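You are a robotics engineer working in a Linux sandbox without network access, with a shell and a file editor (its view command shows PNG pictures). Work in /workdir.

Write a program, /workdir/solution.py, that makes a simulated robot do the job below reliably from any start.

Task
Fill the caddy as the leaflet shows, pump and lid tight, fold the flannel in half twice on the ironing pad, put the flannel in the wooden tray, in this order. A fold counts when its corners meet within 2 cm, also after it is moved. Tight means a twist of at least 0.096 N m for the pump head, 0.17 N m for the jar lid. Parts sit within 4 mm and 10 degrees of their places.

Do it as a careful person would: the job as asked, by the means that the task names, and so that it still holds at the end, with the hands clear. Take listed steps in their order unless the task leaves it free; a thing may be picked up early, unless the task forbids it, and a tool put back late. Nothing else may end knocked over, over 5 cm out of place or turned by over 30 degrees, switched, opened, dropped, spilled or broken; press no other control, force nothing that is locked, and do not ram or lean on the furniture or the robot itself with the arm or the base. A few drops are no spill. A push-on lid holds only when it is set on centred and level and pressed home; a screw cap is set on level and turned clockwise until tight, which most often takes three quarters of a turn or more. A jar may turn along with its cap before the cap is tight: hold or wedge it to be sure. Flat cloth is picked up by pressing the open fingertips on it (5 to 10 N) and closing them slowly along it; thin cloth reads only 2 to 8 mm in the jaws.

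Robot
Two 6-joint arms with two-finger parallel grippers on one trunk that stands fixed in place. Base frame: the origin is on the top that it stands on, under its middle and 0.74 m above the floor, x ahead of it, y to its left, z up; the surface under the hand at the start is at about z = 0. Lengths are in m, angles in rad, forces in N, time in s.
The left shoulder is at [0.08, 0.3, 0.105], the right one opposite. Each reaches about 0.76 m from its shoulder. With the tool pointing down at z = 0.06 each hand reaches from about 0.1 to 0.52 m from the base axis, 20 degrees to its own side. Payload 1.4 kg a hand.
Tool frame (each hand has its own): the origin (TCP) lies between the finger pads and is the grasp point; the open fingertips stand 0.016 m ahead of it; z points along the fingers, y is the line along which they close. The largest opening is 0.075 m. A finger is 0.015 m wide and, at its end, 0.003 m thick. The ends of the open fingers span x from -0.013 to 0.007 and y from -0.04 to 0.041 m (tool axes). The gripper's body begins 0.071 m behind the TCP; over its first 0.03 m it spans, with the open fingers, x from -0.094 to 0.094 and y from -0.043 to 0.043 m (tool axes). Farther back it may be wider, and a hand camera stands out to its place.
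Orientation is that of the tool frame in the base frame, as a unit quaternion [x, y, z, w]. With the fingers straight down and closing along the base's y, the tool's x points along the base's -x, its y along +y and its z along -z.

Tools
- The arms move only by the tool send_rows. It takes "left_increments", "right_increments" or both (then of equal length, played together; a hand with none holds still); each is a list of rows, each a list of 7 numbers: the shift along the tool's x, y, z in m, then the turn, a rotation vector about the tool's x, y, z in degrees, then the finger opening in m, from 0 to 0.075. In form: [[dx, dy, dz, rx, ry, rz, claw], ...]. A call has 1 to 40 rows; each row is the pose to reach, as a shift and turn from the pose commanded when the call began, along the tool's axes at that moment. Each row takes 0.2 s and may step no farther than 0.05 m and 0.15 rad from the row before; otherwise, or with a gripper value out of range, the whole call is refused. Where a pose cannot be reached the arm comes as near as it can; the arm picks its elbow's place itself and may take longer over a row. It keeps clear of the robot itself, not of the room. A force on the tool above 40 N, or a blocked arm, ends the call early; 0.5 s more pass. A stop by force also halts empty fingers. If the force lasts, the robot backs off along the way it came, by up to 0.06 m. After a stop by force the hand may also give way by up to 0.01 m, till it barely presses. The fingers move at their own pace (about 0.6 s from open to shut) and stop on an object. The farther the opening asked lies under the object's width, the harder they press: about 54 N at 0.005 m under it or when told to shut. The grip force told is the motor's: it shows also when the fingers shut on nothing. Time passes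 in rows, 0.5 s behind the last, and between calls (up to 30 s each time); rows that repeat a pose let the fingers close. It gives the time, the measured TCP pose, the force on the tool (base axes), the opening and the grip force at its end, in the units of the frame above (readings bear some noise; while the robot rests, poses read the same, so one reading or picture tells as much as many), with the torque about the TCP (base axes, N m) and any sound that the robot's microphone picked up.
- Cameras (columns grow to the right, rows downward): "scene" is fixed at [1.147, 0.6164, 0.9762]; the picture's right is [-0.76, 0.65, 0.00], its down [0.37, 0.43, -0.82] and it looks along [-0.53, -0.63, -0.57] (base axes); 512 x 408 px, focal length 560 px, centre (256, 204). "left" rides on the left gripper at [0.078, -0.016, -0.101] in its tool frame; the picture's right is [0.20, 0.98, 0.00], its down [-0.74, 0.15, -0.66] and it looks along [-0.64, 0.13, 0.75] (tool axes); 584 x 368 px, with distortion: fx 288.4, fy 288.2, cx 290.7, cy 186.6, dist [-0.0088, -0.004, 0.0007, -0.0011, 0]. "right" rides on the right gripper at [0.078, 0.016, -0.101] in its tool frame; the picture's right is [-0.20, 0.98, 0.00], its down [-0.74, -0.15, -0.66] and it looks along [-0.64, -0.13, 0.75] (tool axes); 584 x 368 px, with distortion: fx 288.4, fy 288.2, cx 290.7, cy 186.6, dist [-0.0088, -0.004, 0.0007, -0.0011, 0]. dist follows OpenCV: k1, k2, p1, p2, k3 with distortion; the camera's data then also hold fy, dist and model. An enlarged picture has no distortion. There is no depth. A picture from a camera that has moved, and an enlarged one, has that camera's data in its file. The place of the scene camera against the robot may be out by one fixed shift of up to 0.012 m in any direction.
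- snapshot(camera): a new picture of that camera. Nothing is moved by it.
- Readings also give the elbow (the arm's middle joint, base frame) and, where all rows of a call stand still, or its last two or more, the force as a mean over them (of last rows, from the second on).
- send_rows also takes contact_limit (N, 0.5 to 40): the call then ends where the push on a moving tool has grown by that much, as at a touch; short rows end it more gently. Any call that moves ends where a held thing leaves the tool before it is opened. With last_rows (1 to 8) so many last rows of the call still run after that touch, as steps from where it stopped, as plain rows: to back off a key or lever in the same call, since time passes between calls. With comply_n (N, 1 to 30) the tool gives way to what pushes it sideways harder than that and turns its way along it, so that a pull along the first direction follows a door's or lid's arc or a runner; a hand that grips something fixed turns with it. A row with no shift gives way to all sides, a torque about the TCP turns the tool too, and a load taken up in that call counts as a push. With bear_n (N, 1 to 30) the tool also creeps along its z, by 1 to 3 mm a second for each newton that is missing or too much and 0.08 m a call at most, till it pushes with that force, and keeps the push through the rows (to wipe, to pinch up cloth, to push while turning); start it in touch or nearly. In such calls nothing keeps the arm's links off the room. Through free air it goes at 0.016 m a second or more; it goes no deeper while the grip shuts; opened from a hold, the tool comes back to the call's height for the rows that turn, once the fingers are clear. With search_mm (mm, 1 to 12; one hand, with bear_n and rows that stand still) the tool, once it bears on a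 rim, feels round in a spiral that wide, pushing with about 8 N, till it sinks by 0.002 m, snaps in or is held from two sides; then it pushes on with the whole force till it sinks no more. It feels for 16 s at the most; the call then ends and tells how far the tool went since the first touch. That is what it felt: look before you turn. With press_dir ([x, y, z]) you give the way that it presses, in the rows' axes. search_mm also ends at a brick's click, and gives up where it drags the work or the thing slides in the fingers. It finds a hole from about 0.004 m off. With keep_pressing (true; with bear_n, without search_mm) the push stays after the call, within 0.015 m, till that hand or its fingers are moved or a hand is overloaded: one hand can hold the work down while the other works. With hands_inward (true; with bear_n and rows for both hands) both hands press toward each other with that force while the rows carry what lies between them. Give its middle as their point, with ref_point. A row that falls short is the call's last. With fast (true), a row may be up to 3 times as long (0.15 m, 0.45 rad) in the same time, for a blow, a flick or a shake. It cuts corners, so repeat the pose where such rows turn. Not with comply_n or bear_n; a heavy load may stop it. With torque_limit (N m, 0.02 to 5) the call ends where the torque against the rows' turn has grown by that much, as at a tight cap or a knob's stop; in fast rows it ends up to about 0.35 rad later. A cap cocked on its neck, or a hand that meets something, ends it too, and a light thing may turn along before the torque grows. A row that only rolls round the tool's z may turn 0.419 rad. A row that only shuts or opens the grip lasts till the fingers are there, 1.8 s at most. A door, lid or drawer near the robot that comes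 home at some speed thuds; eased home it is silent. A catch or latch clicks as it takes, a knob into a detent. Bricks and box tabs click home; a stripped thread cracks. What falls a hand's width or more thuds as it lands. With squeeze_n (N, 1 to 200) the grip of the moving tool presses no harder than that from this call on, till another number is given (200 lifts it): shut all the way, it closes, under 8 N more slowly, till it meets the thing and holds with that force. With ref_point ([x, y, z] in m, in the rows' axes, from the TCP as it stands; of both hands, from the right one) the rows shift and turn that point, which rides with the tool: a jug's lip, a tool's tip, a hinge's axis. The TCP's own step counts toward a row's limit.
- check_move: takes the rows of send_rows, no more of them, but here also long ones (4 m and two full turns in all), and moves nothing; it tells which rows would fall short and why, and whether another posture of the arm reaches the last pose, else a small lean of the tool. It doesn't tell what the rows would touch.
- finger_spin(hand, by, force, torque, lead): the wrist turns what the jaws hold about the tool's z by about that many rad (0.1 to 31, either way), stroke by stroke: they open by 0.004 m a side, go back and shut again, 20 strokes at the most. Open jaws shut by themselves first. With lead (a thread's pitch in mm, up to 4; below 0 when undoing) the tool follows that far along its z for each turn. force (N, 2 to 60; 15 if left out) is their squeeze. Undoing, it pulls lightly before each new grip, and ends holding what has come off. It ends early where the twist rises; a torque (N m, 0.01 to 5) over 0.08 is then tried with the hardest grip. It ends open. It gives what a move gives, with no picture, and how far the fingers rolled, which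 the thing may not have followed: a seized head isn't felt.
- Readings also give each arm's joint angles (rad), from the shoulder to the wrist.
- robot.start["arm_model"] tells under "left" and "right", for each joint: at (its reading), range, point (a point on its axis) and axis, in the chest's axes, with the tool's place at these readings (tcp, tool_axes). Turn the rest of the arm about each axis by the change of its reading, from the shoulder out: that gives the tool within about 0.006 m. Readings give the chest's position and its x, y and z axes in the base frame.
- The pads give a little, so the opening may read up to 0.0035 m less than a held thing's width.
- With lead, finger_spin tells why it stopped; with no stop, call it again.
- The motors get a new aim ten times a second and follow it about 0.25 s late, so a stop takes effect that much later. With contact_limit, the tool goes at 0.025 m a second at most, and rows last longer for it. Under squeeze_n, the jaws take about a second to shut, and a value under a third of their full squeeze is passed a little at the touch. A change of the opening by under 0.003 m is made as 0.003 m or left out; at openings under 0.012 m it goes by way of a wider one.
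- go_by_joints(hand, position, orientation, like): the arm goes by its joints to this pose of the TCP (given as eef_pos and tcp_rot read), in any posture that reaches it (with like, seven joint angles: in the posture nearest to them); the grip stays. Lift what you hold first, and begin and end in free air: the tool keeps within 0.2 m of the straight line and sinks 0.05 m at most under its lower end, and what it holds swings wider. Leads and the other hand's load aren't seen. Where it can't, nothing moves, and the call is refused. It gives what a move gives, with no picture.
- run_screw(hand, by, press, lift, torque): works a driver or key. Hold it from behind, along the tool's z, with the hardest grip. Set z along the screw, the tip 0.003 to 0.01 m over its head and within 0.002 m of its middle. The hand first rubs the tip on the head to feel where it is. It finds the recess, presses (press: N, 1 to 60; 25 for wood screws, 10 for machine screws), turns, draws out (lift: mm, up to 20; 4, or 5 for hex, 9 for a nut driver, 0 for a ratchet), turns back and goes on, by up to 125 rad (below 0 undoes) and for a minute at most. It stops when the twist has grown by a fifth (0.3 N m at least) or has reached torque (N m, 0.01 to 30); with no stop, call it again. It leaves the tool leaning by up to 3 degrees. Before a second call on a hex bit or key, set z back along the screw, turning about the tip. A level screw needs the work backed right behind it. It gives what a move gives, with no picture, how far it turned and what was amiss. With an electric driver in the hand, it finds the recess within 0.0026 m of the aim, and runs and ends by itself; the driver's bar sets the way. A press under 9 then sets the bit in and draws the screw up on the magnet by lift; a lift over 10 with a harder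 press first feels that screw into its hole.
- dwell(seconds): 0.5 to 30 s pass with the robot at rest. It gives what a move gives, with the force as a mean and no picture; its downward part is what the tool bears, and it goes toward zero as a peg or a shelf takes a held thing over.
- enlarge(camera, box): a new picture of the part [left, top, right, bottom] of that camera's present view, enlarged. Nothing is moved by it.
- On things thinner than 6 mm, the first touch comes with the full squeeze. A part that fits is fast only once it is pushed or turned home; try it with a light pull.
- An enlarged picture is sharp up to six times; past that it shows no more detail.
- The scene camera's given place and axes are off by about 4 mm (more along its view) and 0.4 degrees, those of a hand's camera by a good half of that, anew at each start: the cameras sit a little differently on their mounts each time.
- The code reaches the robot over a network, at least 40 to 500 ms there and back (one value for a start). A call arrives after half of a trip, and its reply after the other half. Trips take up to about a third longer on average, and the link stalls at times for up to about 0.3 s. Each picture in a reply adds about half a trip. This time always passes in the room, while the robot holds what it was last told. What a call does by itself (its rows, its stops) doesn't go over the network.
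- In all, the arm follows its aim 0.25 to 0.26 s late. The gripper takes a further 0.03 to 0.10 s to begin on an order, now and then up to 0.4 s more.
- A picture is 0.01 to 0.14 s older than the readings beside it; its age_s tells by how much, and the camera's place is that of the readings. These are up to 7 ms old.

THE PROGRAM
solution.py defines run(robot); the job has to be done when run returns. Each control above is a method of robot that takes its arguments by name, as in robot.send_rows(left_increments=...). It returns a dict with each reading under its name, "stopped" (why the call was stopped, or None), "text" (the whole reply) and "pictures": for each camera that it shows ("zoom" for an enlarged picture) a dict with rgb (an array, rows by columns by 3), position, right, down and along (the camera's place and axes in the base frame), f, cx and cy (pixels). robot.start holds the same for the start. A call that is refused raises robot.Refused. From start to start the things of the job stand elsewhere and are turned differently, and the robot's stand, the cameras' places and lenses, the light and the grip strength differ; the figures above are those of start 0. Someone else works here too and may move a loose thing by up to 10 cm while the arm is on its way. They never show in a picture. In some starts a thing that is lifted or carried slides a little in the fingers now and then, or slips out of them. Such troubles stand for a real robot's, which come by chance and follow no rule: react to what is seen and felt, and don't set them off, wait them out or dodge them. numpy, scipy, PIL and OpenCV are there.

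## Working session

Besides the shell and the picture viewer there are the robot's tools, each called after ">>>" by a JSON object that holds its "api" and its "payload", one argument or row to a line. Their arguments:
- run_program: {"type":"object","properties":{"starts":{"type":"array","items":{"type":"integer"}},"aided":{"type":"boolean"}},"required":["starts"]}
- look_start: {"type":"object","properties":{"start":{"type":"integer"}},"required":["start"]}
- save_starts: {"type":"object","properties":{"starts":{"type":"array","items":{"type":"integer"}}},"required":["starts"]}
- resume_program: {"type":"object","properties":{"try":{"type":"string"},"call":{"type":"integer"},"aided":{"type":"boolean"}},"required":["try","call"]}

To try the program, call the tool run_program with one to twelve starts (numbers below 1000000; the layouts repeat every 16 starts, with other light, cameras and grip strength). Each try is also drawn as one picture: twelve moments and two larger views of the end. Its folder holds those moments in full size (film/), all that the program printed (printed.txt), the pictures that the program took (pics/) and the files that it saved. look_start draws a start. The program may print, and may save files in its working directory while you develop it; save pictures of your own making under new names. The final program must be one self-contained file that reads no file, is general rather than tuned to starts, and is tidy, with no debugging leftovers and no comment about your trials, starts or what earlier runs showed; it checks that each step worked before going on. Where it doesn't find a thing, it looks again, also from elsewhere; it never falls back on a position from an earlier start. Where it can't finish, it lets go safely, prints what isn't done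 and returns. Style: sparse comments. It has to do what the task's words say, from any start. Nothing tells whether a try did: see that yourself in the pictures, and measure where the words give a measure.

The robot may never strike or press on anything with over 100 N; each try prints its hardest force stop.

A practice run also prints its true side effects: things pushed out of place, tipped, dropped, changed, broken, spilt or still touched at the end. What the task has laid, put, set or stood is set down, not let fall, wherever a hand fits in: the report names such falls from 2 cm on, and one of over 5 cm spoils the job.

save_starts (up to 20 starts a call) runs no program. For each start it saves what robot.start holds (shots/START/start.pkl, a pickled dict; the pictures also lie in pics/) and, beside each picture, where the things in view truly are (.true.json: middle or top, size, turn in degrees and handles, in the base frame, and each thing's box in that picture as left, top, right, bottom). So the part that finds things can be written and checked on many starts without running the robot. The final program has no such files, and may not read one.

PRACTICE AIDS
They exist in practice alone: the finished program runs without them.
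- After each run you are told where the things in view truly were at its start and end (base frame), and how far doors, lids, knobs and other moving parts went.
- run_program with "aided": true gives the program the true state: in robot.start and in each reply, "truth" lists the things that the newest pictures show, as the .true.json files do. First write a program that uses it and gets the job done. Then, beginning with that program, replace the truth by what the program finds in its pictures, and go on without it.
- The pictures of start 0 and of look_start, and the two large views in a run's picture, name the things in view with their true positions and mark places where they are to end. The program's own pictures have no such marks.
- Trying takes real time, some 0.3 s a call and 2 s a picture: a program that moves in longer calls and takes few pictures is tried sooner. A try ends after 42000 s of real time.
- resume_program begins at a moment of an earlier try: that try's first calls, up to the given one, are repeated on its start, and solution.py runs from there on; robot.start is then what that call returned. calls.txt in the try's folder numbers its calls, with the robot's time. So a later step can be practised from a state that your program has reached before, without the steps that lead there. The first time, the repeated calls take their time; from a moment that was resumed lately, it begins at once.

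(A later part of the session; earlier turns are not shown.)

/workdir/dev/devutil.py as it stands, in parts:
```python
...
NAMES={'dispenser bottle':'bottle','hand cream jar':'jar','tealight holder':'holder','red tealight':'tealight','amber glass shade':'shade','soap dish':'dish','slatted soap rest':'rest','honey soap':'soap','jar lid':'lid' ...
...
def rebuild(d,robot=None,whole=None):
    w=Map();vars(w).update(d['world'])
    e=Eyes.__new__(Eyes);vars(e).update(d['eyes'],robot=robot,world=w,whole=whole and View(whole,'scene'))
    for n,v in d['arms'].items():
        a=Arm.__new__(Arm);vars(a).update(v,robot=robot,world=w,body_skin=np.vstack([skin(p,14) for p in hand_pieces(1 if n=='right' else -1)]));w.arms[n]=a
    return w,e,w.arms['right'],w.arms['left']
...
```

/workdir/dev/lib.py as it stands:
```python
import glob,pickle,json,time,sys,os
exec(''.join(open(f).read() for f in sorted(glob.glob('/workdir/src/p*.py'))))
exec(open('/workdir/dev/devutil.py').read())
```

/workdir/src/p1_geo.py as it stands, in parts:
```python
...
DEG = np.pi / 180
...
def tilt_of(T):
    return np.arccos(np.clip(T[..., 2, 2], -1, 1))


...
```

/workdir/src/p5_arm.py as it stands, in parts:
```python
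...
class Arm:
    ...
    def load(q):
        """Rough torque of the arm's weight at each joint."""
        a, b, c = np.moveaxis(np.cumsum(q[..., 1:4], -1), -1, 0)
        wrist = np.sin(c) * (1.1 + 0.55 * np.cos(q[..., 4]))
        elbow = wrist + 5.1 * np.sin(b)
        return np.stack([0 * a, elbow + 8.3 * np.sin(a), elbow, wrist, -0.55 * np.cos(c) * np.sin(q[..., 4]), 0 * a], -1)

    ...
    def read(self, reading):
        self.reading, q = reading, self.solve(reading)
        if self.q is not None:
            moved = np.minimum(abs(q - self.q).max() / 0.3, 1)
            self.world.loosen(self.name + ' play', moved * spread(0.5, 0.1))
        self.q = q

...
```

```bash
cd /workdir; cat src/p5_arm.py
```

```text
# ---------------------------------------------------------------- the arms

FINGER_SKIN = np.vstack([skin(piece, step) for piece, step in zip(FINGER, (4, 8, 16))])
FINGER_SLACK = np.interp(FINGER_SKIN[:, 2], (-0.06, 0), (3 * MM, 0))
LINK_SKINS = [(joint, skin(piece, 28)) for joint, piece in LINKS[2:]]
TIP = np.array([-1, 0, 11]) * MM
END = np.array([-1, 0, 16]) * MM
OPEN = 0.075
MARGIN = 10 * MM
LENS_DOUBT = spread((2, 2, 3.5), 0.25)


class Arm:
    """Kinematics with the learnt errors of the readings, and moves given as true tool poses."""

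    AXES = (Z, Y, Y, Y, X, Z)
    STIFFNESS = np.array([80, 80, 80, 10, 10, 10])

    def __init__(self, robot, name, world):
        self.robot, self.name, self.world, self.lens = robot, name, world, name + ' lens'
        self.claw, self.gripping, self.held, self.q = OPEN, False, None, None
        self.measure(robot.start['arm_model'][name], np.array(robot.start['chest position']))
        side = 1 if name == 'right' else -1
        self.body = [np.array(piece) * MM for piece in hand_pieces(side)]
        self.body_skin = np.vstack([skin(piece, 14) for piece in hand_pieces(side)])
        world.arms[name] = self
        world.set(name + ' base', turn(Y, -1.2 * DEG), spread((8, 6, 5), (0.4, 0.3, 0.4)))
        world.set(name + ' offsets', np.zeros(6), np.diag((np.array([0.8, 0.8, 1.8, 2.5, 2.5, 2.8]) * DEG) ** 2))
        world.set(name + ' sag', np.array([0, 0.07, 0, 0.5, 0.08, 0]) * DEG,
                  np.diag((np.array([0.01, 0.03, 0.1, 0.2, 0.15, 0.01]) * DEG) ** 2))
        world.set(name + ' play', np.eye(4), spread(0.6, 0.12))
        self.take(robot.start)
        self.command = self.reading
        self.mount = inv(self.reading) @ lens_pose(robot.start['pictures'][name])
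        world.set(self.lens, self.mount, LENS_DOUBT, name)

    def measure(self, model, chest):
        used = [0, 1, 3, 4, 5, 6]
        point, axis = np.array(model['point'])[used] + chest, np.array(model['axis'])[used]
        tool = frame(Rotation.from_matrix(np.array(model['tool_axes']).T), np.array(model['tcp']) + chest)
        self.foot = np.r_[point[0, :2], point[1, 2]]
        self.lengths = (norm(point[1] - self.foot), norm(point[2] - point[1]), norm(point[3] - point[2]),
                        norm(np.cross(point[4] - point[3], axis[4])))
        self.wrist = carry(inv(tool), point[4:5] + axis[4] * ((point[3] - point[4]) @ axis[4]))[0] * [1, 0, 1]
        q = self.solve(tool)
        sign = np.sign([F[:3, :3] @ a @ b for F, a, b in zip(self.frames(q), self.AXES, axis)])
        reach = np.array(model['range'])[used] - np.array(model['at'])[used, None]
        self.limits = np.sort(q[:, None] + sign[:, None] * reach)
        self.limits[2, 0] = 0.12

    def frames(self, q):
        out, upper, fore, link = self.lengths
        steps = self.foot, out * X, upper * Z, fore * Z, link * Z, 0 * Z
        T, frames = np.eye(4), []
        for step, axis, angle in zip(steps, self.AXES, np.moveaxis(q, -1, 0)):
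            T = T @ shift(step) @ turn(axis, angle)
            frames.append(T)
        return frames + [T @ shift(-self.wrist)]

    def solve(self, T):
        out, upper, fore, link = self.lengths
        W = place_of(T @ shift(self.wrist)) - self.foot
        bearing = np.arctan2(W[..., 1], W[..., 0])
        R = turn(Z, -bearing) @ T
        lean = np.arctan2(R[..., 0, 2], R[..., 2, 2]) % (2 * np.pi)
        r = np.hypot(W[..., 0], W[..., 1]) - out - link * np.sin(lean)
        h = W[..., 2] - link * np.cos(lean)
        elbow = np.arccos(np.clip((r * r + h * h - upper ** 2 - fore ** 2) / (2 * upper * fore), -1, 1))
        shoulder = np.arctan2(r, h) - np.arctan2(fore * np.sin(elbow), upper + fore * np.cos(elbow))
        return np.stack([bearing, shoulder, elbow, lean - shoulder - elbow, -np.arcsin(np.clip(R[..., 1, 2], -1, 1)),
                         np.arctan2(R[..., 1, 0], R[..., 1, 1])], -1)

    @staticmethod
    def load(q):
        """Rough torque of the arm's weight at each joint."""
        a, b, c = np.moveaxis(np.cumsum(q[..., 1:4], -1), -1, 0)
        wrist = np.sin(c) * (1.1 + 0.55 * np.cos(q[..., 4]))
        elbow = wrist + 5.1 * np.sin(b)
        return np.stack([0 * a, elbow + 8.3 * np.sin(a), elbow, wrist, -0.55 * np.cos(c) * np.sin(q[..., 4]), 0 * a], -1)

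    def bend(self, q):
        return self.world.value[self.name + ' offsets'] + self.world.value[self.name + ' sag'] * self.load(q)

    def true_frames(self, q):
        return [self.world.value[self.name + ' base'] @ F for F in self.frames(q + self.bend(q))]

    def locate(self):
        value, slot = self.world.value, self.world.slot
        frames = self.true_frames(self.q)
        T = frames[-1] @ value[self.name + ' play']
        screws = np.array([adjoint(F)[:, 3:] @ axis for F, axis in zip(frames, self.AXES)]).T
        J = np.zeros((6, len(self.world.cov)))
        for part, block in (('base', adjoint(value[self.name + ' base'])), ('offsets', screws),
                            ('sag', screws * self.load(self.q)), ('play', adjoint(T))):
            J[:, slot[self.name + ' ' + part]] = block
        return T, J

    @property
    def pose(self):
        return self.locate()[0]

    @property
    def tip(self):
        return tips(self.pose)

    @property
    def halted(self):
        return self.reply['stopped'] or 'out of reach' in self.reply['text'] and 'out of reach'

    def tool(self, q):
        return self.true_frames(q)[-1] @ self.world.value[self.name + ' play']

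    def joints(self, T):
        """The joint readings that put the tool truly at T, and how far they keep from their limits."""
        value = self.world.value
        true = self.solve(inv(value[self.name + ' base']) @ T @ inv(value[self.name + ' play']))
        q = true - self.bend(true - self.bend(true))
        room = np.minimum(q - self.limits[:, 0], self.limits[:, 1] - q).min(-1)
        return q, np.minimum(room, true[..., 2] - self.limits[2, 0])

    @staticmethod
    def fingers(T, width):
        return [T @ np.diag([1, side, 1, 1]) @ shift(width / 2 * Y) for side in (1, -1)]

    def pieces(self, own=False):
        T = self.pose
        pieces = [carry(F, np.array(piece) * MM) for F in self.fingers(T, self.width) for piece in FINGER]
        if own:
            return pieces + [carry(T, self.body[0])]
        frames = self.true_frames(self.q)
        return pieces + [carry(T, piece) for piece in self.body] + [carry(frames[j], piece * MM) for j, piece in LINKS]

    def take(self, reply):
        self.reply = reply
        self.width = reply[self.name + '_gripper_width']
        self.read(frame(Rotation.from_quat(reply[self.name + '_tcp_rot']), reply[self.name + '_eef_pos']))

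    def read(self, reading):
        self.reading, q = reading, self.solve(reading)
        if self.q is not None:
            moved = np.minimum(abs(q - self.q).max() / 0.3, 1)
            self.world.loosen(self.name + ' play', moved * spread(0.5, 0.1))
        self.q = q

    def clearance(self, T, width, allow=None, load=None):
        """For each tool pose, the gap between the arm and all things; below zero where it can't reach."""
        poses = T.reshape(-1, 4, 4)
        q, room = self.joints(poses)
        gap, able = np.minimum(room, 0) - FAR, np.flatnonzero(room > 0.02)
        hand = [carry(F, FINGER_SKIN) for F in self.fingers(np.eye(4), width)] + [self.body_skin]
        slack = [FINGER_SLACK, FINGER_SLACK, np.full(len(self.body_skin), 4 * MM)]
        if load is not None:
            hand, slack = hand + [load], slack + [np.zeros(len(load))]
        slack = np.concatenate(slack + [np.full(len(points), 8 * MM) for _, points in LINK_SKINS])
        for first in range(0, len(able), 300):
            some = able[first:first + 300]
            frames = self.true_frames(q[some])
            P = [carry(poses[some], np.vstack(hand))] + [carry(frames[j], points) for j, points in LINK_SKINS]
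            gap[some] = (self.world.distance(np.concatenate(P, 1), allow or {}, self) - slack).min(1)
        return gap.reshape(T.shape[:-2])

    def sweep(self, a, b, shares):
        return self.tool(a + np.outer(shares, b - a))

    def within_reach(self, path):
        """The path with the hand swung out about its fingertips as far as the joints need it."""
        def swung(angles):
            axes = unit(np.cross(tips(path) - self.foot, Z)) * angles[..., None]
            return posed(small(np.concatenate([0 * axes, axes], -1)) @ path, tips(path))

        angles = np.arange(0, 52, 2)[:, None] * DEG + np.zeros(len(path))
        need = angles[(np.minimum(self.joints(swung(angles))[1], 0.2) - 0.02 * angles).argmax(0), 0]
        gone = np.r_[0, np.cumsum(norm(np.diff(tips(path), axis=0), axis=1))]
        return swung((need - 4 * abs(gone[:, None] - gone)).max(1))

    def postures(self, start, end):
        """Ever more and higher postures to pass through between two others."""
        def between_them(count, least):
            share = RANDOM.uniform(-0.3, 1.3, (count, 1)).clip(0, 1)
            scatter = RANDOM.uniform(least, 1, (count, 1)) * RANDOM.normal(0, (0.2, 0.15, 0.2, 0.25, 0.15, 0.5), (count, 6))
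            return start + share * (end - start) + scatter

        def feet(q):
            return (self.tool(q) @ self.world.value[self.held])[..., 2, 3]

        yield np.zeros((0, 6))
        for rise in (0.01, 0.025, 0.04, 0.06, 0.09) * bool(self.held):
            q, (low, high) = between_them(120, 0), np.sort([feet(start), feet(end)])
            heights = RANDOM.triangular(low, high + rise, high + rise, len(q))
            yield self.joints(raised(self.tool(q), heights - feet(q)))[0]
        yield np.array([start + share * (end - start) - lift * np.eye(6)[1] for share in (0, 0.5, 1) for lift in (0.1, 0.2, 0.3, 0.42)])
        for count in (60, 200, 500):
            yield between_them(count, 0.2) - np.outer(RANDOM.uniform(0.1, 0.5, count), np.eye(6)[1])

    def route(self, goal):
        """A clear way to the goal, low if a thing is held: the shortest through a random road map, checked edge by edge."""
        load = None
        if self.held:
            points = SHAPES[self.held].skin
            load = carry(self.world.value[self.held], points - 6 * MM * Z * (points[:, 2:] < 3 * MM))
        width = self.width if self.gripping else max(self.width, self.claw)
        ends = np.array([self.pose, goal])
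        marks = np.array([[0, 0, 0.016], [0.09, 0, -0.11], [-0.09, 0, -0.08]])
        least = np.clip(self.clearance(ends, width, load=load), -FAR, MARGIN) - MM

        def lacks(T):
            away = norm(carry(T, marks)[:, None] - carry(ends, marks), axis=-1).max(-1)
            need = np.minimum((least + 0.15 * away).min(1), MARGIN)
            free = self.clearance(T, width, load=load)
            return (np.where(free > -FAR, free, np.where(away.min(1) < 0.02, FAR, -1)) < need)

        def steps(a, b):
            T = carry(self.sweep(a, b, np.linspace(0, 1, 9)), marks)
            return int(norm(np.diff(T, axis=0), axis=-1).max(1).sum() / (12 * MM)) + 2

        nodes, verdicts = np.array([self.q, self.joints(goal)[0]]), {}
        for q in self.postures(*nodes):
            q = np.clip(q, self.limits[:, 0] + 0.1, self.limits[:, 1] - 0.1)
            T = self.true_frames(q)[-1]
            level = tilt_of(T @ self.world.value[self.held]) < 30 * DEG if self.held else True
            nodes = np.vstack([nodes, q[level & ~lacks(T)]])
            cost = norm((nodes[:, None] - nodes) * [2, 2, 1.5, 1, 1, 0.7], axis=-1)
            cost = (cost + 0.15 * cost ** 2 + 0.25) * (1 - np.eye(len(nodes)))
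            for (a, b), clear in verdicts.items():
                cost[a, b] = cost[b, a] = cost[a, b] * clear
            for _ in range(60):
                length, before = dijkstra(cost, indices=1, return_predecessors=True)
                if np.isinf(length[0]):
                    break
                way = [0]
                while way[-1] != 1:
                    way.append(before[way[-1]])
                for a, b in zip(way, way[1:]):
                    if (a, b) not in verdicts:
                        shares = np.linspace(0, 1, steps(nodes[a], nodes[b]) + 1)[1:-1]
                        verdicts[a, b] = not lacks(self.sweep(nodes[a], nodes[b], shares)).any()
                    if not verdicts[a, b]:
                        cost[a, b] = cost[b, a] = 0
                        break
                else:
                    return np.vstack([paced(self.sweep(nodes[a], nodes[b], np.linspace(0, 1, 300)))
                                      for a, b in zip(way, way[1:])])
        raise Trouble('the %s hand finds no clear way' % self.name)

    @property
    def lag(self):
        """How far friction holds the joints back from their aims."""
        return np.clip(self.solve(self.command) - self.q, -DEG, DEG)

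    def trust(self, share):
        """Rows count from the last command, which is not told; takes it to lie that much nearer to the reading."""
        self.command = self.command @ small(share * between(self.command, self.reading))

    def rows(self, aims):
        steps = between(self.command, self.frames(aims)[-1])
        return np.c_[steps[:, :3], steps[:, 3:] / DEG, np.full(len(steps), self.claw)].tolist()

    def moved(self, rows, reply, loaded=False):
        self.take(reply)
        self.command = self.command @ small(np.array(rows[-1][:6]) * ([1] * 3 + [DEG] * 3))
        lag = between(self.command, self.reading)
        if self.halted or not loaded and (norm(lag[:3]) > 7 * MM or norm(lag[3:]) > 2 * DEG):
            self.command = self.reading
        if self.held and (self.width < 0.02 or 'left the tool' in (reply['stopped'] or '')):
            raise Slip('the %s slipped out of the hand' % self.held)

    def send(self, rows, loaded=False, **options):
        self.moved(rows, order(self.robot, {self: rows}, **options), loaded)
        if 'bear_n' in options:
            self.command = self.reading
        return not self.halted

    def drive(self, aims, loaded=False):
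        """Sends joint aims as rows, with more between them where a step is too long; tells whether all of them ran."""
        aims = np.vstack([self.solve(self.command), aims])
        counts = lengths(self.frames(aims)[-1], 0.045, 0.135).astype(int) + 1
        aims = np.vstack([np.linspace(a, b, count + 1)[1:] for a, b, count in zip(aims, aims[1:], counts)])
        return all(self.send(self.rows(aims[i:i + 40]), loaded) for i in range(0, len(aims), 40))

    def follow(self, path, trust=0.3):
        self.trust(trust)
        return self.drive(self.joints(path)[0])

    def go(self, goal):
        for _ in range(3):
            if self.follow(self.route(goal)) or self.miss(goal) < 6 * MM:
                return
            if 'force' in self.halted:
                break
        raise Trouble('the %s hand was stopped on its way: %s' % (self.name, self.halted))

    def glide(self, goal, step=0.03, trust=0.3):
        return self.follow(paced(straight(self.pose, goal), step), trust)

    def settle(self, goal, point=TIP, within=0.5 * MM, tries=6):
        """Creeps up on a pose against the joints' friction, till a point of the tool is there."""
        for _ in range(tries):
            if self.miss(goal, point) < within and norm(between(self.pose, goal)[3:]) < DEG:
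                return
            self.glide(goal, trust=0.8)

    def stroke(self, goal, way=Z):
        """Plans a short stroke down a way to a pose, in which every joint slides and so lags by the same each time."""
        top = shift(16 * MM * way) @ goal
        tops = posed(small(RANDOM.uniform(-3, 3, (200, 6)) * np.repeat((0, DEG), 3)) @ top, tips(top))
        q, (backs, room) = self.joints(goal)[0], self.joints(tops)
        merit = ((backs - q) * np.sign(self.joints(top)[0] - q)).min(1) + np.minimum(room - 0.03, 0)
        beyond = np.outer((0.6, 1, 1, 0.6, 0.25, 0), backs[merit.argmax()] - q)
        self.drive(q + beyond, True)
        return lambda goal: self.drive(self.joints(goal)[0] + beyond + self.lag, True)

    def miss(self, goal, point=TIP):
        return norm((carry(goal, point[None]) - carry(self.pose, point[None])) * [1, 1, 0.5])

    def levers(self, q, point):
        """How a point of the tool shifts and turns with each joint."""
        frames = np.stack(self.true_frames(q)[:6], -3)
        axes = (frames[..., :3, :3] @ np.array(self.AXES)[..., None])[..., 0]
        return np.concatenate([np.cross(axes, point - place_of(frames)), axes], -1)

    def pressing(self, path, point, forces):
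        """The joint aims that follow the path and press on a point with these forces, each soft joint beyond its place."""
        q = self.joints(path)[0]
        beyond = (self.levers(q, point)[..., :3] * forces[:, None]).sum(-1) / self.STIFFNESS
        return q + beyond / np.maximum(abs(beyond).max(1, keepdims=True) / 0.34, 1)

    def bear(self, path, point, forces, lag=0):
        return self.drive(self.pressing(path, point, forces) + lag, True)

    def jaws(self, claw, squeeze=None):
        self.claw, self.gripping = float(min(claw, OPEN)), squeeze is not None
        self.send([[0] * 6 + [self.claw]] * 2, **({'squeeze_n': squeeze} if squeeze else {}))


def straight(A, B):
    return A @ small(np.outer(np.linspace(0, 1, 200), between(A, B)))


def lengths(poses, step, angle):
    """From pose to pose, how many rows of that size it takes."""
    moves = between(poses[:-1], poses[1:])
    return np.maximum(norm(moves[:, :3], axis=1) / step, norm(moves[:, 3:], axis=1) / angle)


def paced(poses, step=0.035, angle=0.115):
    """Rows out of a dense run of poses, easing in and out."""
    gone = np.r_[0, np.cumsum(lengths(poses, step, angle))]
    n = int(gone[-1]) + 1 + (gone[-1] > 0.3) + (gone[-1] > 1)
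    pace = np.minimum(np.minimum(np.arange(1, n + 1), np.arange(n, 0, -1)) / 2, 1)
    index = np.searchsorted(gone, gone[-1] * np.cumsum(pace)[:-1] / pace.sum())
    return poses[np.r_[index, -1]]


def tips(T):
    return carry(T, END[None])[..., 0, :]


def posed(T, tip):
    return shift(tip - tips(T)) @ T


def leaned(T, toward, degrees):
    return posed(turn(np.cross(toward, Z), degrees * DEG) @ T, tips(T))


def through(poses):
    """A dense path on which the fingertips go straight from pose to pose."""
    shares = np.linspace(0, 1, 31)[1:, None]
    return np.vstack([posed(A @ small(shares * between(A, B)), tips(A) + shares * (tips(B) - tips(A)))
                      for A, B in zip(poses, poses[1:])])


def move(ways, step=12 * MM, trust=0.3):
    """Moves the hands together, each through as many poses of its own; tells whether they got there."""
    joints = {arm: np.vstack([arm.q, arm.joints(arm.within_reach(through([arm.pose, *way])))[0]]) for arm, way in ways.items()}
    gone = np.r_[0, np.cumsum(np.max([lengths(arm.tool(q), step, 0.085) for arm, q in joints.items()], 0))]
    marks = np.linspace(0, gone[-1], int(gone[-1]) + 2)[1:]
    for arm in ways:
        arm.trust(trust)
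    return all(play({arm: np.transpose([np.interp(marks[i:i + 40], gone, angle) for angle in q.T]) for arm, q in joints.items()})
               for i in range(0, len(marks), 40))


def play(aims):
    rows = {arm: arm.rows(aims[arm]) for arm in aims}
    reply = order(next(iter(rows)).robot, rows)
    for arm in rows:
        arm.moved(rows[arm], reply)
    return not arm.halted


def order(robot, rows, **options):
    try:
        return robot.send_rows(**{arm.name + '_increments': rows[arm] for arm in rows}, **options)
    except robot.Refused as error:
        for arm in rows:
            arm.command = arm.reading
        raise Trouble('a move was refused: %s' % error) from None
```

```bash
cd /workdir; for r in 033 034 035 036 037 038 039 040 041 042 043 044 045; do echo "== $r"; for f in runs/${r}_start*/log.txt; do grep -hE '@ LOW' $f | awk '{printf "%s:%s ", $5, $6}' | tr ' ' '\n' | grep -v ':s0' | tr '\n' ' '; echo -n '|'; done; echo; done 2>/dev/null | cut -c1-400; cat dev/xg.py | head -90
```

```text
== 033
bottle:off0.0 bottle:off0.3 pump:off0.0 |jar:off0.0 lid:off0.0 |bottle:off0.0 pump:off0.0 pump:off0.2 |bottle:off0.0 bottle:off0.9 bottle:off0.6 pump:off0.0 pump:off0.8 |jar:off0.0 lid:off0.0 |jar:off0.0 lid:off0.0 lid:off0.3 |
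== 034
bott:o0 pump:o0 pump:o0 pump:o1 jar:o0 lid:o0 lid:o1 lid:o2 hold:o0 dish:o0 rest:o0 teal:o0 teal:o0 teal:o1 teal:o2 teal:o2 soap:o0 shad:o0 |bott:o2 pump:o2 jar:o2 lid:o2 hold:o2 dish:o0 dish:o0 dish:o2 dish:o0 rest:o2 teal:o2 teal:o0 teal:o1 teal:o1 teal:o2 teal:o0 teal:o2 teal:o0 teal:o2 teal:o2 soap:o0 shad:o2 shad:o1 |bott:o0 pump:o0 pump:o1 jar:o0 lid:o0 hold:o0 dish:o0 dish:o0 dish:o0 dish:o
== 035
||
== 036
bott:o0.0 pump:o0.0 jar:o0.0 lid:o0.0 hold:o0.0 dish:o0.0 dish:o0.0 rest:o0.0 teal:o0.0 soap:o0.0 shad:o0.0 shad:o0.0 |bott:o0.0 pump:o0.0 pump:o0.0 pump:o0.0 |bott:o1.5 pump:o1.5 pump:o0.0 jar:o1.5 lid:o1.5 hold:o1.5 dish:o0.0 dish:o1.5 dish:o0.0 dish:o0.0 dish:o0.0 dish:o1.5 rest:o1.5 rest:o0.0 teal:o1.5 soap:o0.0 shad:o1.5 shad:o0.0 |bott:o0.0 pump:o0.0 jar:o0.0 lid:o0.0 hold:o0.0 dish:o0.0 res
== 037
|||
== 038
bott:s1 pump:s1 |hold:s8 teal:s9 teal:s9 teal:s1 |bott:s1 dish:s18 dish:s18 dish:s18 dish:s18 dish:s18 dish:s18 dish:s18 dish:s12 dish:s18 dish:s18 dish:s18 dish:s18 dish:s18 dish:s18 dish:s18 |bott:s5 bott:s1 hold:s9 hold:s2 dish:s4 rest:s18 rest:s18 rest:s18 rest:s18 rest:s18 rest:s18 rest:s18 rest:s18 rest:s18 rest:s18 rest:s18 rest:s18 rest:s18 rest:s18 rest:s18 |bott:s9 bott:s9 bott:s9 bott:s
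== 039
||||||||||bott:s1 ||
== 040
||||||||||||
== 041
||||||||||||
== 042
bott:s3 bott:s1 pump:s3 rest:s1 |teal:s2 |bott:s1 jar:s1 |shad:s1 |bott:s3 pump:s3 |dish:s1 rest:s3 rest:s3 rest:s1 |teal:s3 teal:s3 teal:s3 teal:s3 |bott:s1 |pump:s3 hold:s3 hold:s3 hold:s3 hold:s3 |bott:s1 pump:s3 pump:s3 pump:s3 rest:s2 |pump:s3 |pump:s3 pump:s3 pump:s3 pump:s3 |
== 043
||||||||||||
== 044
dish:s3 dish:s3 dish:s3 dish:s3 teal:s3 teal:s3 teal:s3 teal:s3 teal:s3 |pump:s2 dish:s2 teal:s3 shad:s1 |bott:s1 pump:s3 pump:s3 pump:s3 pump:s3 teal:s3 shad:s1 |bott:s1 lid:s1 |bott:s1 pump:s3 shad:s1 |bott:s1 dish:s2 rest:s3 |dish:s1 rest:s3 |pump:s3 |jar:s3 teal:s1 |bott:s1 pump:s3 pump:s3 shad:s1 |teal:s3 teal:s3 teal:s3 teal:s3 |lid:s1 teal:s2 |
== 045
||bott:s2 rest:s1 |lid:s1 shad:s1 |pump:s1 rest:s2 |pump:s1 dish:s2 rest:s1 |pump:s1 shad:s1 |pump:s1 lid:s1 rest:s1 |bott:s1 pump:s1 |pump:s1 |bott:s3 pump:s1 |bott:s1 pump:s1 rest:s1 shad:s2 |

def TT(): return {NAMES.get(n,'pump' if n=='pump head' else n):t for n,t in STATE['truth'].items()}
def dyaw(a,b): return TT()[a]['yaw']-TT()[b]['yaw'] if a in TT() else 0
def caddy_at(): return I(STATE['truth']['bamboo caddy']['centre'][:2])+'%.0f'%STATE['truth']['bamboo caddy']['yaw'] if STATE['truth'] else ''
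_lower=Caddy.lower
def lower(self,part,target):
    name=self.arm.held;STATE['stirs']=0
    t=STATE['t'];ok=_lower(self,part,target);T=inv(target())@self.world[name]
    log('@ LOW',name[:4],'s%d'%STATE['stirs'],'ok' if ok else 'FAIL',I(T[:3,3]),'t%.0f'%(tilt_of(T)/DEG),caddy_at());return ok
Caddy.lower=lower
_stir=Caddy.stir
def stir(self,part,target,*a):
    STATE['stirs']=STATE.get('stirs',0)+1;_stir(self,part,target,*a);log('   stirred',(place_of(inv(target())@self.world[self.arm.held])*1000).round(1))
Caddy.stir=stir
_stroke=Arm.stroke
def stroke(self,g,way=Z):
    f=_stroke(self,g,way);log('   stroke0 miss',((self.tip-tips(g))*1000).round(1))
    def again(g): f(g);log('   stroke miss',((self.tip-tips(g))*1000).round(1));STATE['goal']=g
    return again
Arm.stroke=stroke
_jaws=Arm.jaws
def jaws(self,claw,squeeze=None):
    a=self.tip;_jaws(self,claw,squeeze)
    if squeeze and 'goal' in STATE: log('@ GR',((a-tips(STATE['goal']))*1000).round(1),'%.1f'%((self.tip-tips(STATE['goal']))[2]*1000))
Arm.jaws=jaws
_twist=Caddy.twist
def twist(self,a,push):
    name=self.arm.held;d=dyaw(name,PARTS[name].base);r=_twist(self,a,push)
    log('@ TW',name,'%.0f N%.0f'%(a/DEG,push),r,'before %.0f'%(d%360),caddy_at());return r
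Caddy.twist=twist
def report():
    T=TT()
    if not T: return
    c=T['caddy'];C=shift(np.array(c['centre'])*[1,1,0])@turn(Z,np.radians(c['yaw']-90));out=[]
    for n,p in PARTS.items():
        root=n
        while PARTS[root].base!='caddy': root=PARTS[root].base
        if n in T: out.append('%s%s'%(n[:3],I(np.r_[(carry(inv(C),np.array([T[n]['centre']]))[0]-np.array(PARTS[root].seat)*MM)[:2],T[n]['foot_top_z'][1]])))
    log('@ END',*out,'nozzle %.0f'%(T['pump']['yaw']-c['yaw']),caddy_at())
_finish=Flannel.finish
def finish(self):
    report();STATE['stage']='flat';_finish(self);log('@ DONE')
Flannel.finish=finish
_ins=Caddy.install
def ins(self,n): _ins(self,n);log('@ T',n[:4],'%.0f'%STATE['t'])
Caddy.install=ins
```

```bash
cd /workdir; cat dev/devutil.py | head -60; cat dev/xe.py; cat src/p4_map.py
```

```text
import pickle,time,glob
np.set_printoptions(precision=4,suppress=True,linewidth=200)
NAMES={'dispenser bottle':'bottle','hand cream jar':'jar','tealight holder':'holder','red tealight':'tealight','amber glass shade':'shade','soap dish':'dish','slatted soap rest':'rest','honey soap':'soap','jar lid':'lid','bamboo caddy':'caddy','pump block':'block','ironing pad':'pad','wooden tray':'tray','caddy leaflet':'leaflet'}
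def truth_poses(things):
    P={}
    for t in things:
        n=NAMES.get(t['name'])
        if n:
            c=t.get('centre',t.get('top'));P[n]=shift([c[0],c[1],0])@turn(Z,np.radians(t['yaw']-(90 if n in('caddy','leaflet') else 0)))
        if n=='block': P['pump']=shift([c[0],c[1],0.054])@turn(Z,np.radians(t['yaw']-90))
    return P
def draw(w,view,sc=1.5,mask=True):
    im=cv2.resize(view.rgb[:,:,::-1],None,fx=sc,fy=sc,interpolation=cv2.INTER_CUBIC)
    im=(255*(im/255.)**0.8).astype(np.uint8)
    if mask:
        cs=cv2.findContours(view.mask.astype(np.uint8),cv2.RETR_LIST,cv2.CHAIN_APPROX_NONE)[0]
        cv2.drawContours(im,[((c+0.5)*sc).astype(np.int32) for c in cs],-1,(255,255,0),1)
    if not hasattr(view,'seen'): view.seen=w.in_sight(view)
    for name,shape,index,T,J in w.models(view):
        uv=view.project(carry(T,shape.outline(place_of(inv(T)@view.T),index)))
        m=getattr(view,'match',{}).get(name);m=np.ones(len(uv)) if m is None or len(m)!=len(uv) else m
        for u,k in zip(uv,m): cv2.circle(im,tuple((((u+0.5)*sc-0.5)*8).round().astype(int)),7,(0,255,0) if k>0.5 else (255,0,255),-1,cv2.LINE_AA,3)
    return im
def sheet(ims,cols):
    h=max(i.shape[0] for i in ims);w=max(i.shape[1] for i in ims);rows=-(-len(ims)//cols)
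    S=np.zeros((rows*h,cols*w,3),np.uint8)
    for k,i in enumerate(ims): S[k//cols*h:k//cols*h+i.shape[0],k%cols*w:k%cols*w+i.shape[1]]=i
    return S
class Fake:
    def __init__(s,start): s.start=start

def state_of(eyes):
    w=eyes.world
    return dict(world={k:v for k,v in vars(w).items() if k!='arms'},eyes={k:v for k,v in vars(eyes).items() if k not in('robot','world','whole')},
        arms={n:{k:({a:b for a,b in v.items() if a!='pictures'} if k=='reply' else v) for k,v in vars(a).items() if k not in('robot','world','body_skin')} for n,a in w.arms.items()})
def rebuild(d,robot=None,whole=None):
    w=Map();vars(w).update(d['world'])
    e=Eyes.__new__(Eyes);vars(e).update(d['eyes'],robot=robot,world=w,whole=whole and View(whole,'scene'))
    for n,v in d['arms'].items():
        a=Arm.__new__(Arm);vars(a).update(v,robot=robot,world=w,body_skin=np.vstack([skin(p,14) for p in hand_pieces(1 if n=='right' else -1)]));w.arms[n]=a
    return w,e,w.arms['right'],w.arms['left']
def load_look(folder,k):
    d=pickle.load(open('%s/look%03d.pkl'%(folder,k),'rb'));w,e,R,L=rebuild(d['state'])
    vs=[]
    for c,p in d['views']:
        calls=[int(l.split()[0]) for l in open(folder+'/calls.txt') if l.split()[-1] in('enlarge','snapshot')]
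        files=sorted([f for f in glob.glob(folder+'/pics/*.png') if '/000_' not in f],key=lambda f:int(f.split('/')[-1].split('_')[0]))
        fs=[files[calls.index(p['call'])-len(calls)]] if 'call' in p else [folder+'/pics/000_%s.png'%c.split()[0]]
        p['rgb']=cv2.imread(fs[0])[:,:,::-1];vs.append(View(p,c))
    return w,e,R,L,vs,d['truth']
SHOTS=[]
def I(x): return str((np.array(x)*1000).round().astype(int).tolist()).replace(' ','')
def variant():
    if not STATE['truth']: return -1
    C=np.array([[324,-249],[297,-300],[319,-263],[293,-262],[310,-254],[309,-246],[305,-259],[294,-261],[331,-259],[312,-304],[322,-287],[331,-239],[309,-305],[327,-246],[329,-242],[299,-311]])
    return int(norm(C-np.array(STATE['truth']['flannel']['centre'][:2])*1000,axis=1).argmin())
def keep(rgb,tag):
    im=cv2.resize(rgb[:,:,::-1],(358,286),interpolation=cv2.INTER_AREA);cv2.putText(im,tag,(3,14),0,0.5,(0,0,255),1);SHOTS.append(im)
    cv2.imwrite('shots.jpg',sheet(SHOTS,4))
def tcorners(): return np.array(STATE['truth']['flannel']['own_corners']) if 'flannel' in STATE['truth'] else np.zeros((4,3))
def cshot(F,tag,view=None):
    view=view or F.eyes.around(F.world['pad'],.17,.1);keep(view.rgb,tag);c=tcorners();B=np.array(F.axes);log('#',tag,I(c))
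    pickle.dump(dict(state=state_of(F.eyes),picture=view.picture,corners=c,tag=tag),open('shot%03d.pkl'%STATE['calls'],'wb'))
    if tag=='first_fold': log('@ F1',I([B@(c[3]-c[0]),B@(c[2]-c[1])]))
    if tag in('second_fold','to_tray','square'): log('@',tag[:3].upper(),I([B@(c[i]-c.mean(0))*[1,-1] for i in(2,1,0,3)]),'**%.0f**'%(1000*norm(c[:,None,:2]-c[:,:2],axis=-1).max()))
_outline=Flannel.outline
def outline(self,*names):
    _z=self.eyes.zoom;got=[];self.eyes.zoom=lambda p:got.append(_z(p)) or got[0]
    try: return _outline(self,*names)
    finally:
        del self.eyes.zoom
        if len(names)==1: cshot(self,STATE.pop('stage','held'),got[0]);ckpt(self.eyes)
Flannel.outline=outline
def staged(n):
    f=getattr(Flannel,n)
    def g(self,*a):
        log('>',n,*[I(x) for x in a[1:]]);f(self,*a);STATE['stage']=n
    setattr(Flannel,n,g)
for n in('first_fold','second_fold','to_tray','square'): staged(n)
_pinch=Flannel.pinch
def pinch(self,arm,T,*a):
    _pinch(self,arm,T,*a);log('@ nip',arm.name[0],I(np.array(self.axes)@(arm.tip-tips(T))),'w%.1f'%(arm.width*1000))
Flannel.pinch=pinch
_corner=Outline.corner
def corner(self,guess,inward,*a):
    r=_corner(self,guess,inward,*a);log('corner',I(r),'from guess',I(np.array(inward)@(r-guess)));return r
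Outline.corner=corner
_letgo=Flannel.let_go
def let_go(self,arms,*a):
    if STATE.get('more'): cshot(self,'laid')
    _letgo(arms,*a)
Flannel.let_go=let_go
_ti0=Trouble.__init__
def ti0(s,m): log('@ !!',m);_ti0(s,m)
Trouble.__init__=ti0
# ---------------------------------------------------------------- the map

ON_TABLE = spread((15, 15, 0.03), (0.02, 0.02, 6))
FAR = 0.03


def within(P, corners, margin):
    return ((P > corners.min(0) - margin) & (P < corners.max(0) + margin)).all(-1)


class Map:
    """Poses of things and cameras and the errors of the arms, with one covariance for all."""

    def __init__(self):
        self.value, self.slot, self.parent, self.arms = {}, {}, {}, {}
        self.cov = np.zeros((0, 0))
        self.things = []

    def set(self, name, value, cov, parent=None):
        if name not in self.slot:
            self.slot[name] = slice(len(self.cov), len(self.cov) + 6)
            self.cov = np.pad(self.cov, (0, 6))
        at = self.slot[name]
        self.cov[at, :] = self.cov[:, at] = 0
        self.cov[at, at] = cov
        self.value[name], self.parent[name] = value, parent
        if name in SHAPES and name not in self.things:
            self.things.append(name)

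    def forget(self, name):
        self.things = [other for other in self.things if name not in (other, self.parent[other])]

    def put(self, name, T, cov, parent=None):
        self.set(name, inv(self[parent]) @ T if parent else T, cov, parent)

    def loosen(self, name, cov):
        self.cov[self.slot[name], self.slot[name]] += cov

    def state(self):
        return dict(self.value), self.cov.copy()

    def restore(self, state):
        self.value, self.cov = dict(state[0]), state[1].copy()

    def locate(self, name):
        """The pose in the room, and how it moves with the unknowns."""
        if name is None:
            return np.eye(4), np.zeros((6, len(self.cov)))
        if name in self.arms:
            return self.arms[name].locate()
        T, J = self.locate(self.parent[name])
        T = T @ self.value[name]
        J[:, self.slot[name]] += adjoint(T)
        return T, J

    def __getitem__(self, name):
        return self.locate(name)[0]

    def doubt(self, name):
        """Covariance of a pose in its own axes."""
        T, J = self.locate(name)
        J = adjoint(inv(T)) @ J
        return J @ self.cov @ J.T

    def distance(self, P, allow, mover=None):
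        """How far the points are from the table, the things and the rest of the robot, up to FAR, plus allowances."""
        flat = P.reshape(-1, 3)
        post = np.hypot(flat[:, 0], flat[:, 1]) - np.interp(flat[:, 2], (0.03, 0.08), (0.055, 0.025))
        d = np.minimum(np.minimum(flat[:, 2], post), FAR)
        layers = {}
        for name in self.things:
            if allow.get(name, 0) < 1 and self.parent[name] not in self.arms:
                T, shape = self[name], SHAPES[name]
                corners = carry(T, shape.points)
                low, high = corners.min(0) - FAR - abs(shape.radii).max(), corners.max(0) + FAR + abs(shape.radii).max()
                layer = int(high[2] / 0.05) + 1
                if layer not in layers:
                    index = np.flatnonzero(flat[:, 2] < 0.05 * layer)
                    layers[layer] = index, flat[index, 0], flat[index, 1]
                index, x, y = layers[layer]
                near = index[(x > low[0]) & (x < high[0]) & (y > low[1]) & (y < high[1])]
                d[near] = np.minimum(d[near], shape.distance(carry(inv(T), flat[near]), name == 'tray') + allow.get(name, 0))
        for pieces in (arm.pieces() for arm in self.arms.values() if mover not in (None, arm)):
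            index = np.flatnonzero(within(flat, np.vstack(pieces), 2 * FAR))
            for piece in pieces * bool(len(index)):
                near = index[within(flat[index], piece, 2 * FAR)]
                d[near] = np.minimum(d[near], convex(piece)(flat[near]) - 12 * MM)
        return d.reshape(P.shape[:-1])

    def aim(self, view):
        """Gives the view its pose and tint; masks the arms, and the flannel once it has no known shape."""
        view.T, view.covered = self[view.camera], False
        for arm in self.arms.values():
            own = view.camera == arm.lens
            doubt = 2 * self.cov[self.slot[arm.lens]][2].max() ** 0.5 if own else 0.8 * np.trace(self.doubt(arm.name)[:3, :3]) ** 0.5
            view.covered = view.covered | view.cover(arm.pieces(own), 2 * MM + doubt)
        view.mask = view.covered | view.cloth & ('flannel' not in self.things)
        tints = [np.zeros((8, 3))]
        for name in self.things:
            uv = view.project(carry(self[name], SHAPES[name].patches))
            tints.append(view.look_up(view.image, uv[view.shows(uv)]) - SHAPES[name].colour)
        view.tint = np.median(np.vstack(tints), 0)

    def in_sight(self, view):
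        """Per thing, the edge points that nothing hides."""
        poses = {name: self[name] for name in self.things}
        eye, seen = place_of(view.T), {}
        for name, T in poses.items():
            P = carry(T, SHAPES[name].outline(place_of(inv(T) @ view.T)))
            index = np.flatnonzero(view.shows(view.project(P)))
            for other, To in poses.items():
                if len(index):
                    back = inv(To)
                    index = index[~SHAPES[other].hides(carry(back, P[index]), carry(back, eye[None])[0])]
            if len(index) >= 6:
                seen[name] = index
        return seen

    def models(self, view):
        for name, index in view.seen.items():
            yield (name, SHAPES[name], index) + self.locate(name)
        for arm in self.arms.values():
            if view.camera == arm.lens and not arm.gripping and arm.width > 0.045:
                J = arm.locate()[1]
                for T in arm.fingers(self[arm.name], arm.width):
                    yield 'fingers', FINGER_EDGES, slice(None), T, J

    def fit(self, views, delta=None):
        """Iterated Kalman update on the edges in the views; notes in each how well the things match."""
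        prior, information = dict(self.value), inv(self.cov)
        delta = np.zeros(len(self.cov)) if delta is None else delta
        for step, width in enumerate((1, 1, 0.7, 0.5, 0.3, 0.15, 0, 0, None)):
            for name, value in prior.items():
                change = delta[self.slot[name]]
                self.value[name] = value + change if value.ndim == 1 else value @ small(change)
            if width is None:
                break
            H, b = information.copy(), -information @ delta
            for view in views:
                if step in (0, 4):
                    self.aim(view)
                    view.seen = self.in_sight(view)
                view.T, lens = self.locate(view.camera)
                view.match = {}
                for name, shape, index, T, J in self.models(view):
                    P = carry(T, shape.outline(place_of(inv(T) @ view.T), index))
                    probes = np.stack([0 * P + X, 0 * P + Y, 0 * P + Z, shape.tangents[index] @ T[:3, :3].T])
                    uv = view.project(P)
                    slopes = (view.project(P + 1e-5 * probes) - uv) / 1e-5
                    normal = unit(slopes[3])[:, ::-1] * [-1, 1]
                    G = (slopes[:3] * normal).sum(-1).T
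                    A, J = np.c_[G, np.cross(P, G)], J - lens
                    unsure = np.sqrt(((A @ (J @ self.cov @ J.T)) * A).sum(1).mean())
                    span = int(2.5 + width * min(2 + 2.5 * unsure, 7))
                    offset, strength = view.find_edges(uv, normal, span)
                    noise = np.hypot(0.6, shape.rough * norm(G, axis=1))
                    weight = strength / (1 + (2.5 * offset / (noise * span)) ** 2) ** 1.5 / (2 * noise) ** 2
                    H += J.T @ ((A.T * weight) @ A) @ J
                    b += J.T @ (A.T @ (weight * offset))
                    view.match[name] = (abs(offset) < 1.5 * noise) * np.minimum(2 * strength, 1)
            delta = delta + np.linalg.solve(H, b)
        self.cov = inv(H)
        self.cov = (self.cov + self.cov.T) / 2
        for view in views:
            view.T = self[view.camera]

    def align(self, view):
        """A first guess for fit, when the camera's pose is too uncertain for it."""
        self.aim(view)
        T, J = self.locate(view.camera)
        J = adjoint(inv(T)) @ J
        cov = J @ self.cov @ J.T + spread(0.5, 0.1)
        sure = inv(cov)
        seen = {name: index[::max(2, len(index) // 60)] for name, index in self.in_sight(view).items()
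                if self.parent[name] not in self.arms and name != 'leaflet'}
        if not seen:
            return None
        P = np.vstack([carry(inv(T) @ self[name], SHAPES[name].points[index]) for name, index in seen.items()])
        flow = ((view.pixels(carry(small(1e-5 * np.eye(6)), P)) - view.pixels(P)) / 1e-5).reshape(6, -1)

        def rate(twists, blur):
            back, merit = inv(T @ small(twists)), -0.004 * (twists @ sure * twists).sum(1)
            for name, index in seen.items():
                at = back @ self[name]
                merit += len(index) / len(P) * (view.edge_evidence(SHAPES[name], at, blur, index)
                                                + 0.1 * blur * view.colour_evidence(SHAPES[name], at))
            return merit

        def step(twists, scale):
            stride = inv(4 * sure + flow @ flow.T / len(P) / (4 * scale) ** 2)
            return twists + RANDOM.multivariate_normal(np.zeros(6), stride, len(twists))

        guesses = RANDOM.multivariate_normal(np.zeros(6), 1.5 * cov, 2500)
        return self.cov @ J.T @ sure @ anneal(rate, guesses, step, (6, 5, 4, 3, 3, 2, 2, 1))[0]

    def overlap(self, name, T):
        """Whether the thing, at each of the poses, would be inside another one."""
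        P = carry(T, SHAPES[name].patches[::2] * (1, 1, 1 if name == 'flannel' else 0.3))
        inside = np.zeros(len(T), bool)
        for other in self.things:
            To, shape = self[other], SHAPES[other]
            if name not in (other, self.parent[other]):
                near = norm(place_of(T) - place_of(To), axis=1) < 1.5 * (shape.size + SHAPES[name].size)
                inside[near] |= (shape.distance(carry(inv(To), P[near]), False) < -MM).any(-1)
        return inside

    def search(self, name, views, guesses, scatter, index=None):
        """The pose near the guesses at which the views show the thing best, and its merit."""
        shape = SHAPES[name]
        index = slice(None, None, max(1, len(shape.points) // 100)) if index is None else index
        scatter = np.array(scatter) * ([1] * 5 + [shape.period > 0])
        quarters = shape.period > 0 and name not in ('flannel', 'leaflet')

        for view in views:
            self.aim(view)
            view.mask = view.covered | view.cloth & (name != 'flannel')
            view.mask |= view.cover([carry(self[other], SHAPES[other].outline(place_of(inv(self[other]) @ view.T)))
                                     for other in self.things if SHAPES[other].size < 0.1
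                                     and other not in (name, self.parent.get(name)) and self.parent[other] != name], -MM)

        def colour(T, cap):
            return sum(np.minimum(view.colour_evidence(shape, inv(view.T) @ T), cap) for view in views)

        def rate(T, blur):
            edges = sum(view.edge_evidence(shape, inv(view.T) @ T, blur, index) for view in views)
            return edges + colour(T, 0.12 * blur + 0.1) - 2 * (T[:, 2, 3] < MM) * self.overlap(name, T)

        def step(T, scale):
            twists = RANDOM.normal(size=(len(T), 6)) * scatter * scale * RANDOM.uniform(0.2, 1, (len(T), 1))
            twists[::7, 5] += (scale > 0.3) * quarters * RANDOM.integers(4, size=len(T[::7])) * np.pi / 2
            return T @ small(twists)

        guesses = guesses[np.argsort(-colour(guesses, 1))[:3000]]
        return anneal(rate, guesses[np.argsort(self.overlap(name, guesses), kind='stable')[:900]], step)

    def search_table(self, name, views, about, reach, swing=np.pi):
        """The same for a thing that stands on the table, within reach of a pose."""
        shape = SHAPES[name]
        twists = RANDOM.uniform(-1, 1, (15000, 6)) * [reach, reach, 0, 0, 0, swing * (shape.period > 0)]
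        step = 5 * MM + 0.1 * shape.size
        about = shift(place_of(about) * [1, 1, 0]) @ turn(Z, yaw_of(about))
        return self.search(name, views, about @ small(twists), (step, step, 0, 0, 0, step / shape.size))
```

```bash
cd /workdir; cat > /tmp/piv.py <<'EOF'
exec(open('/workdir/dev/lib.py').read())
import re
for f in sorted(glob.glob('runs/04[245]_start*')):
    out=[]
    for p in sorted(glob.glob(f+'/look*.pkl')):
        d=pickle.load(open(p,'rb'));held=d['state']['arms']['right']['held']
        if not held or not d['truth']: continue
        T={NAMES.get(n,'pump' if n=='pump head' else n):t for n,t in d['truth'].items()}
        if held not in T: continue
        w,e,R,L=rebuild(d['state'])
        if T[held]['tilt']>7: out.append('%s:%s t%.0f/%.0f'%(p[-7:-4],held[:4],T[held]['tilt'],tilt_of(w[held])/DEG))
    print(f[5:],' '.join(out))
EOF
python /tmp/piv.py 2>&1 | cut -c1-330
```

```text
042_start100 
042_start101 
042_start102 
042_start103 
042_start104 
042_start105 090:rest t8/0
042_start106 095:teal t10/0
042_start107 071:dish t10/1
042_start96 261:hold t27/6 262:hold t31/6 263:hold t30/6 264:hold t30/6 265:hold t50/6 266:hold t49/8 267:hold t52/6 268:hold t53/5 269:hold t54/4 270:hold t56/4 271:hold t56/4 272:hold t57/2 273:hold t56/4 274:hold t56/4 275:hold t56/4 276:hold t54/1 277:hold t54/1 278:hold t53/1 279:hold t51/1
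042_start97 
042_start98 
042_start99 
044_start120 099:dish t8/3
044_start121 
044_start122 
044_start123 
044_start124 
044_start125 
044_start126 
044_start127 
044_start128 053:jar t8/1 054:jar t8/2 055:jar t9/0 056:jar t8/1 057:jar t8/1
044_start129 
044_start130 133:teal t10/1
044_start131 106:teal t10/0
045_start132 
045_start133 
045_start134 008:bott t17/2 009:bott t19/0 010:bott t19/0 011:bott t18/0
045_start135 
045_start136 
045_start137 
045_start138 
045_start139 
045_start140 
045_start141 
045_start142 007:bott t11/1 008:bott t22/1 009:bott t21/1 010:bott t26/1 011:bott t24/0 012:bott t27/1 013:bott t25/0 019:pump t10/8 020:pump t13/3 021:pump t13/1
045_start143 014:pump t9/7 104:dish t10/1
```

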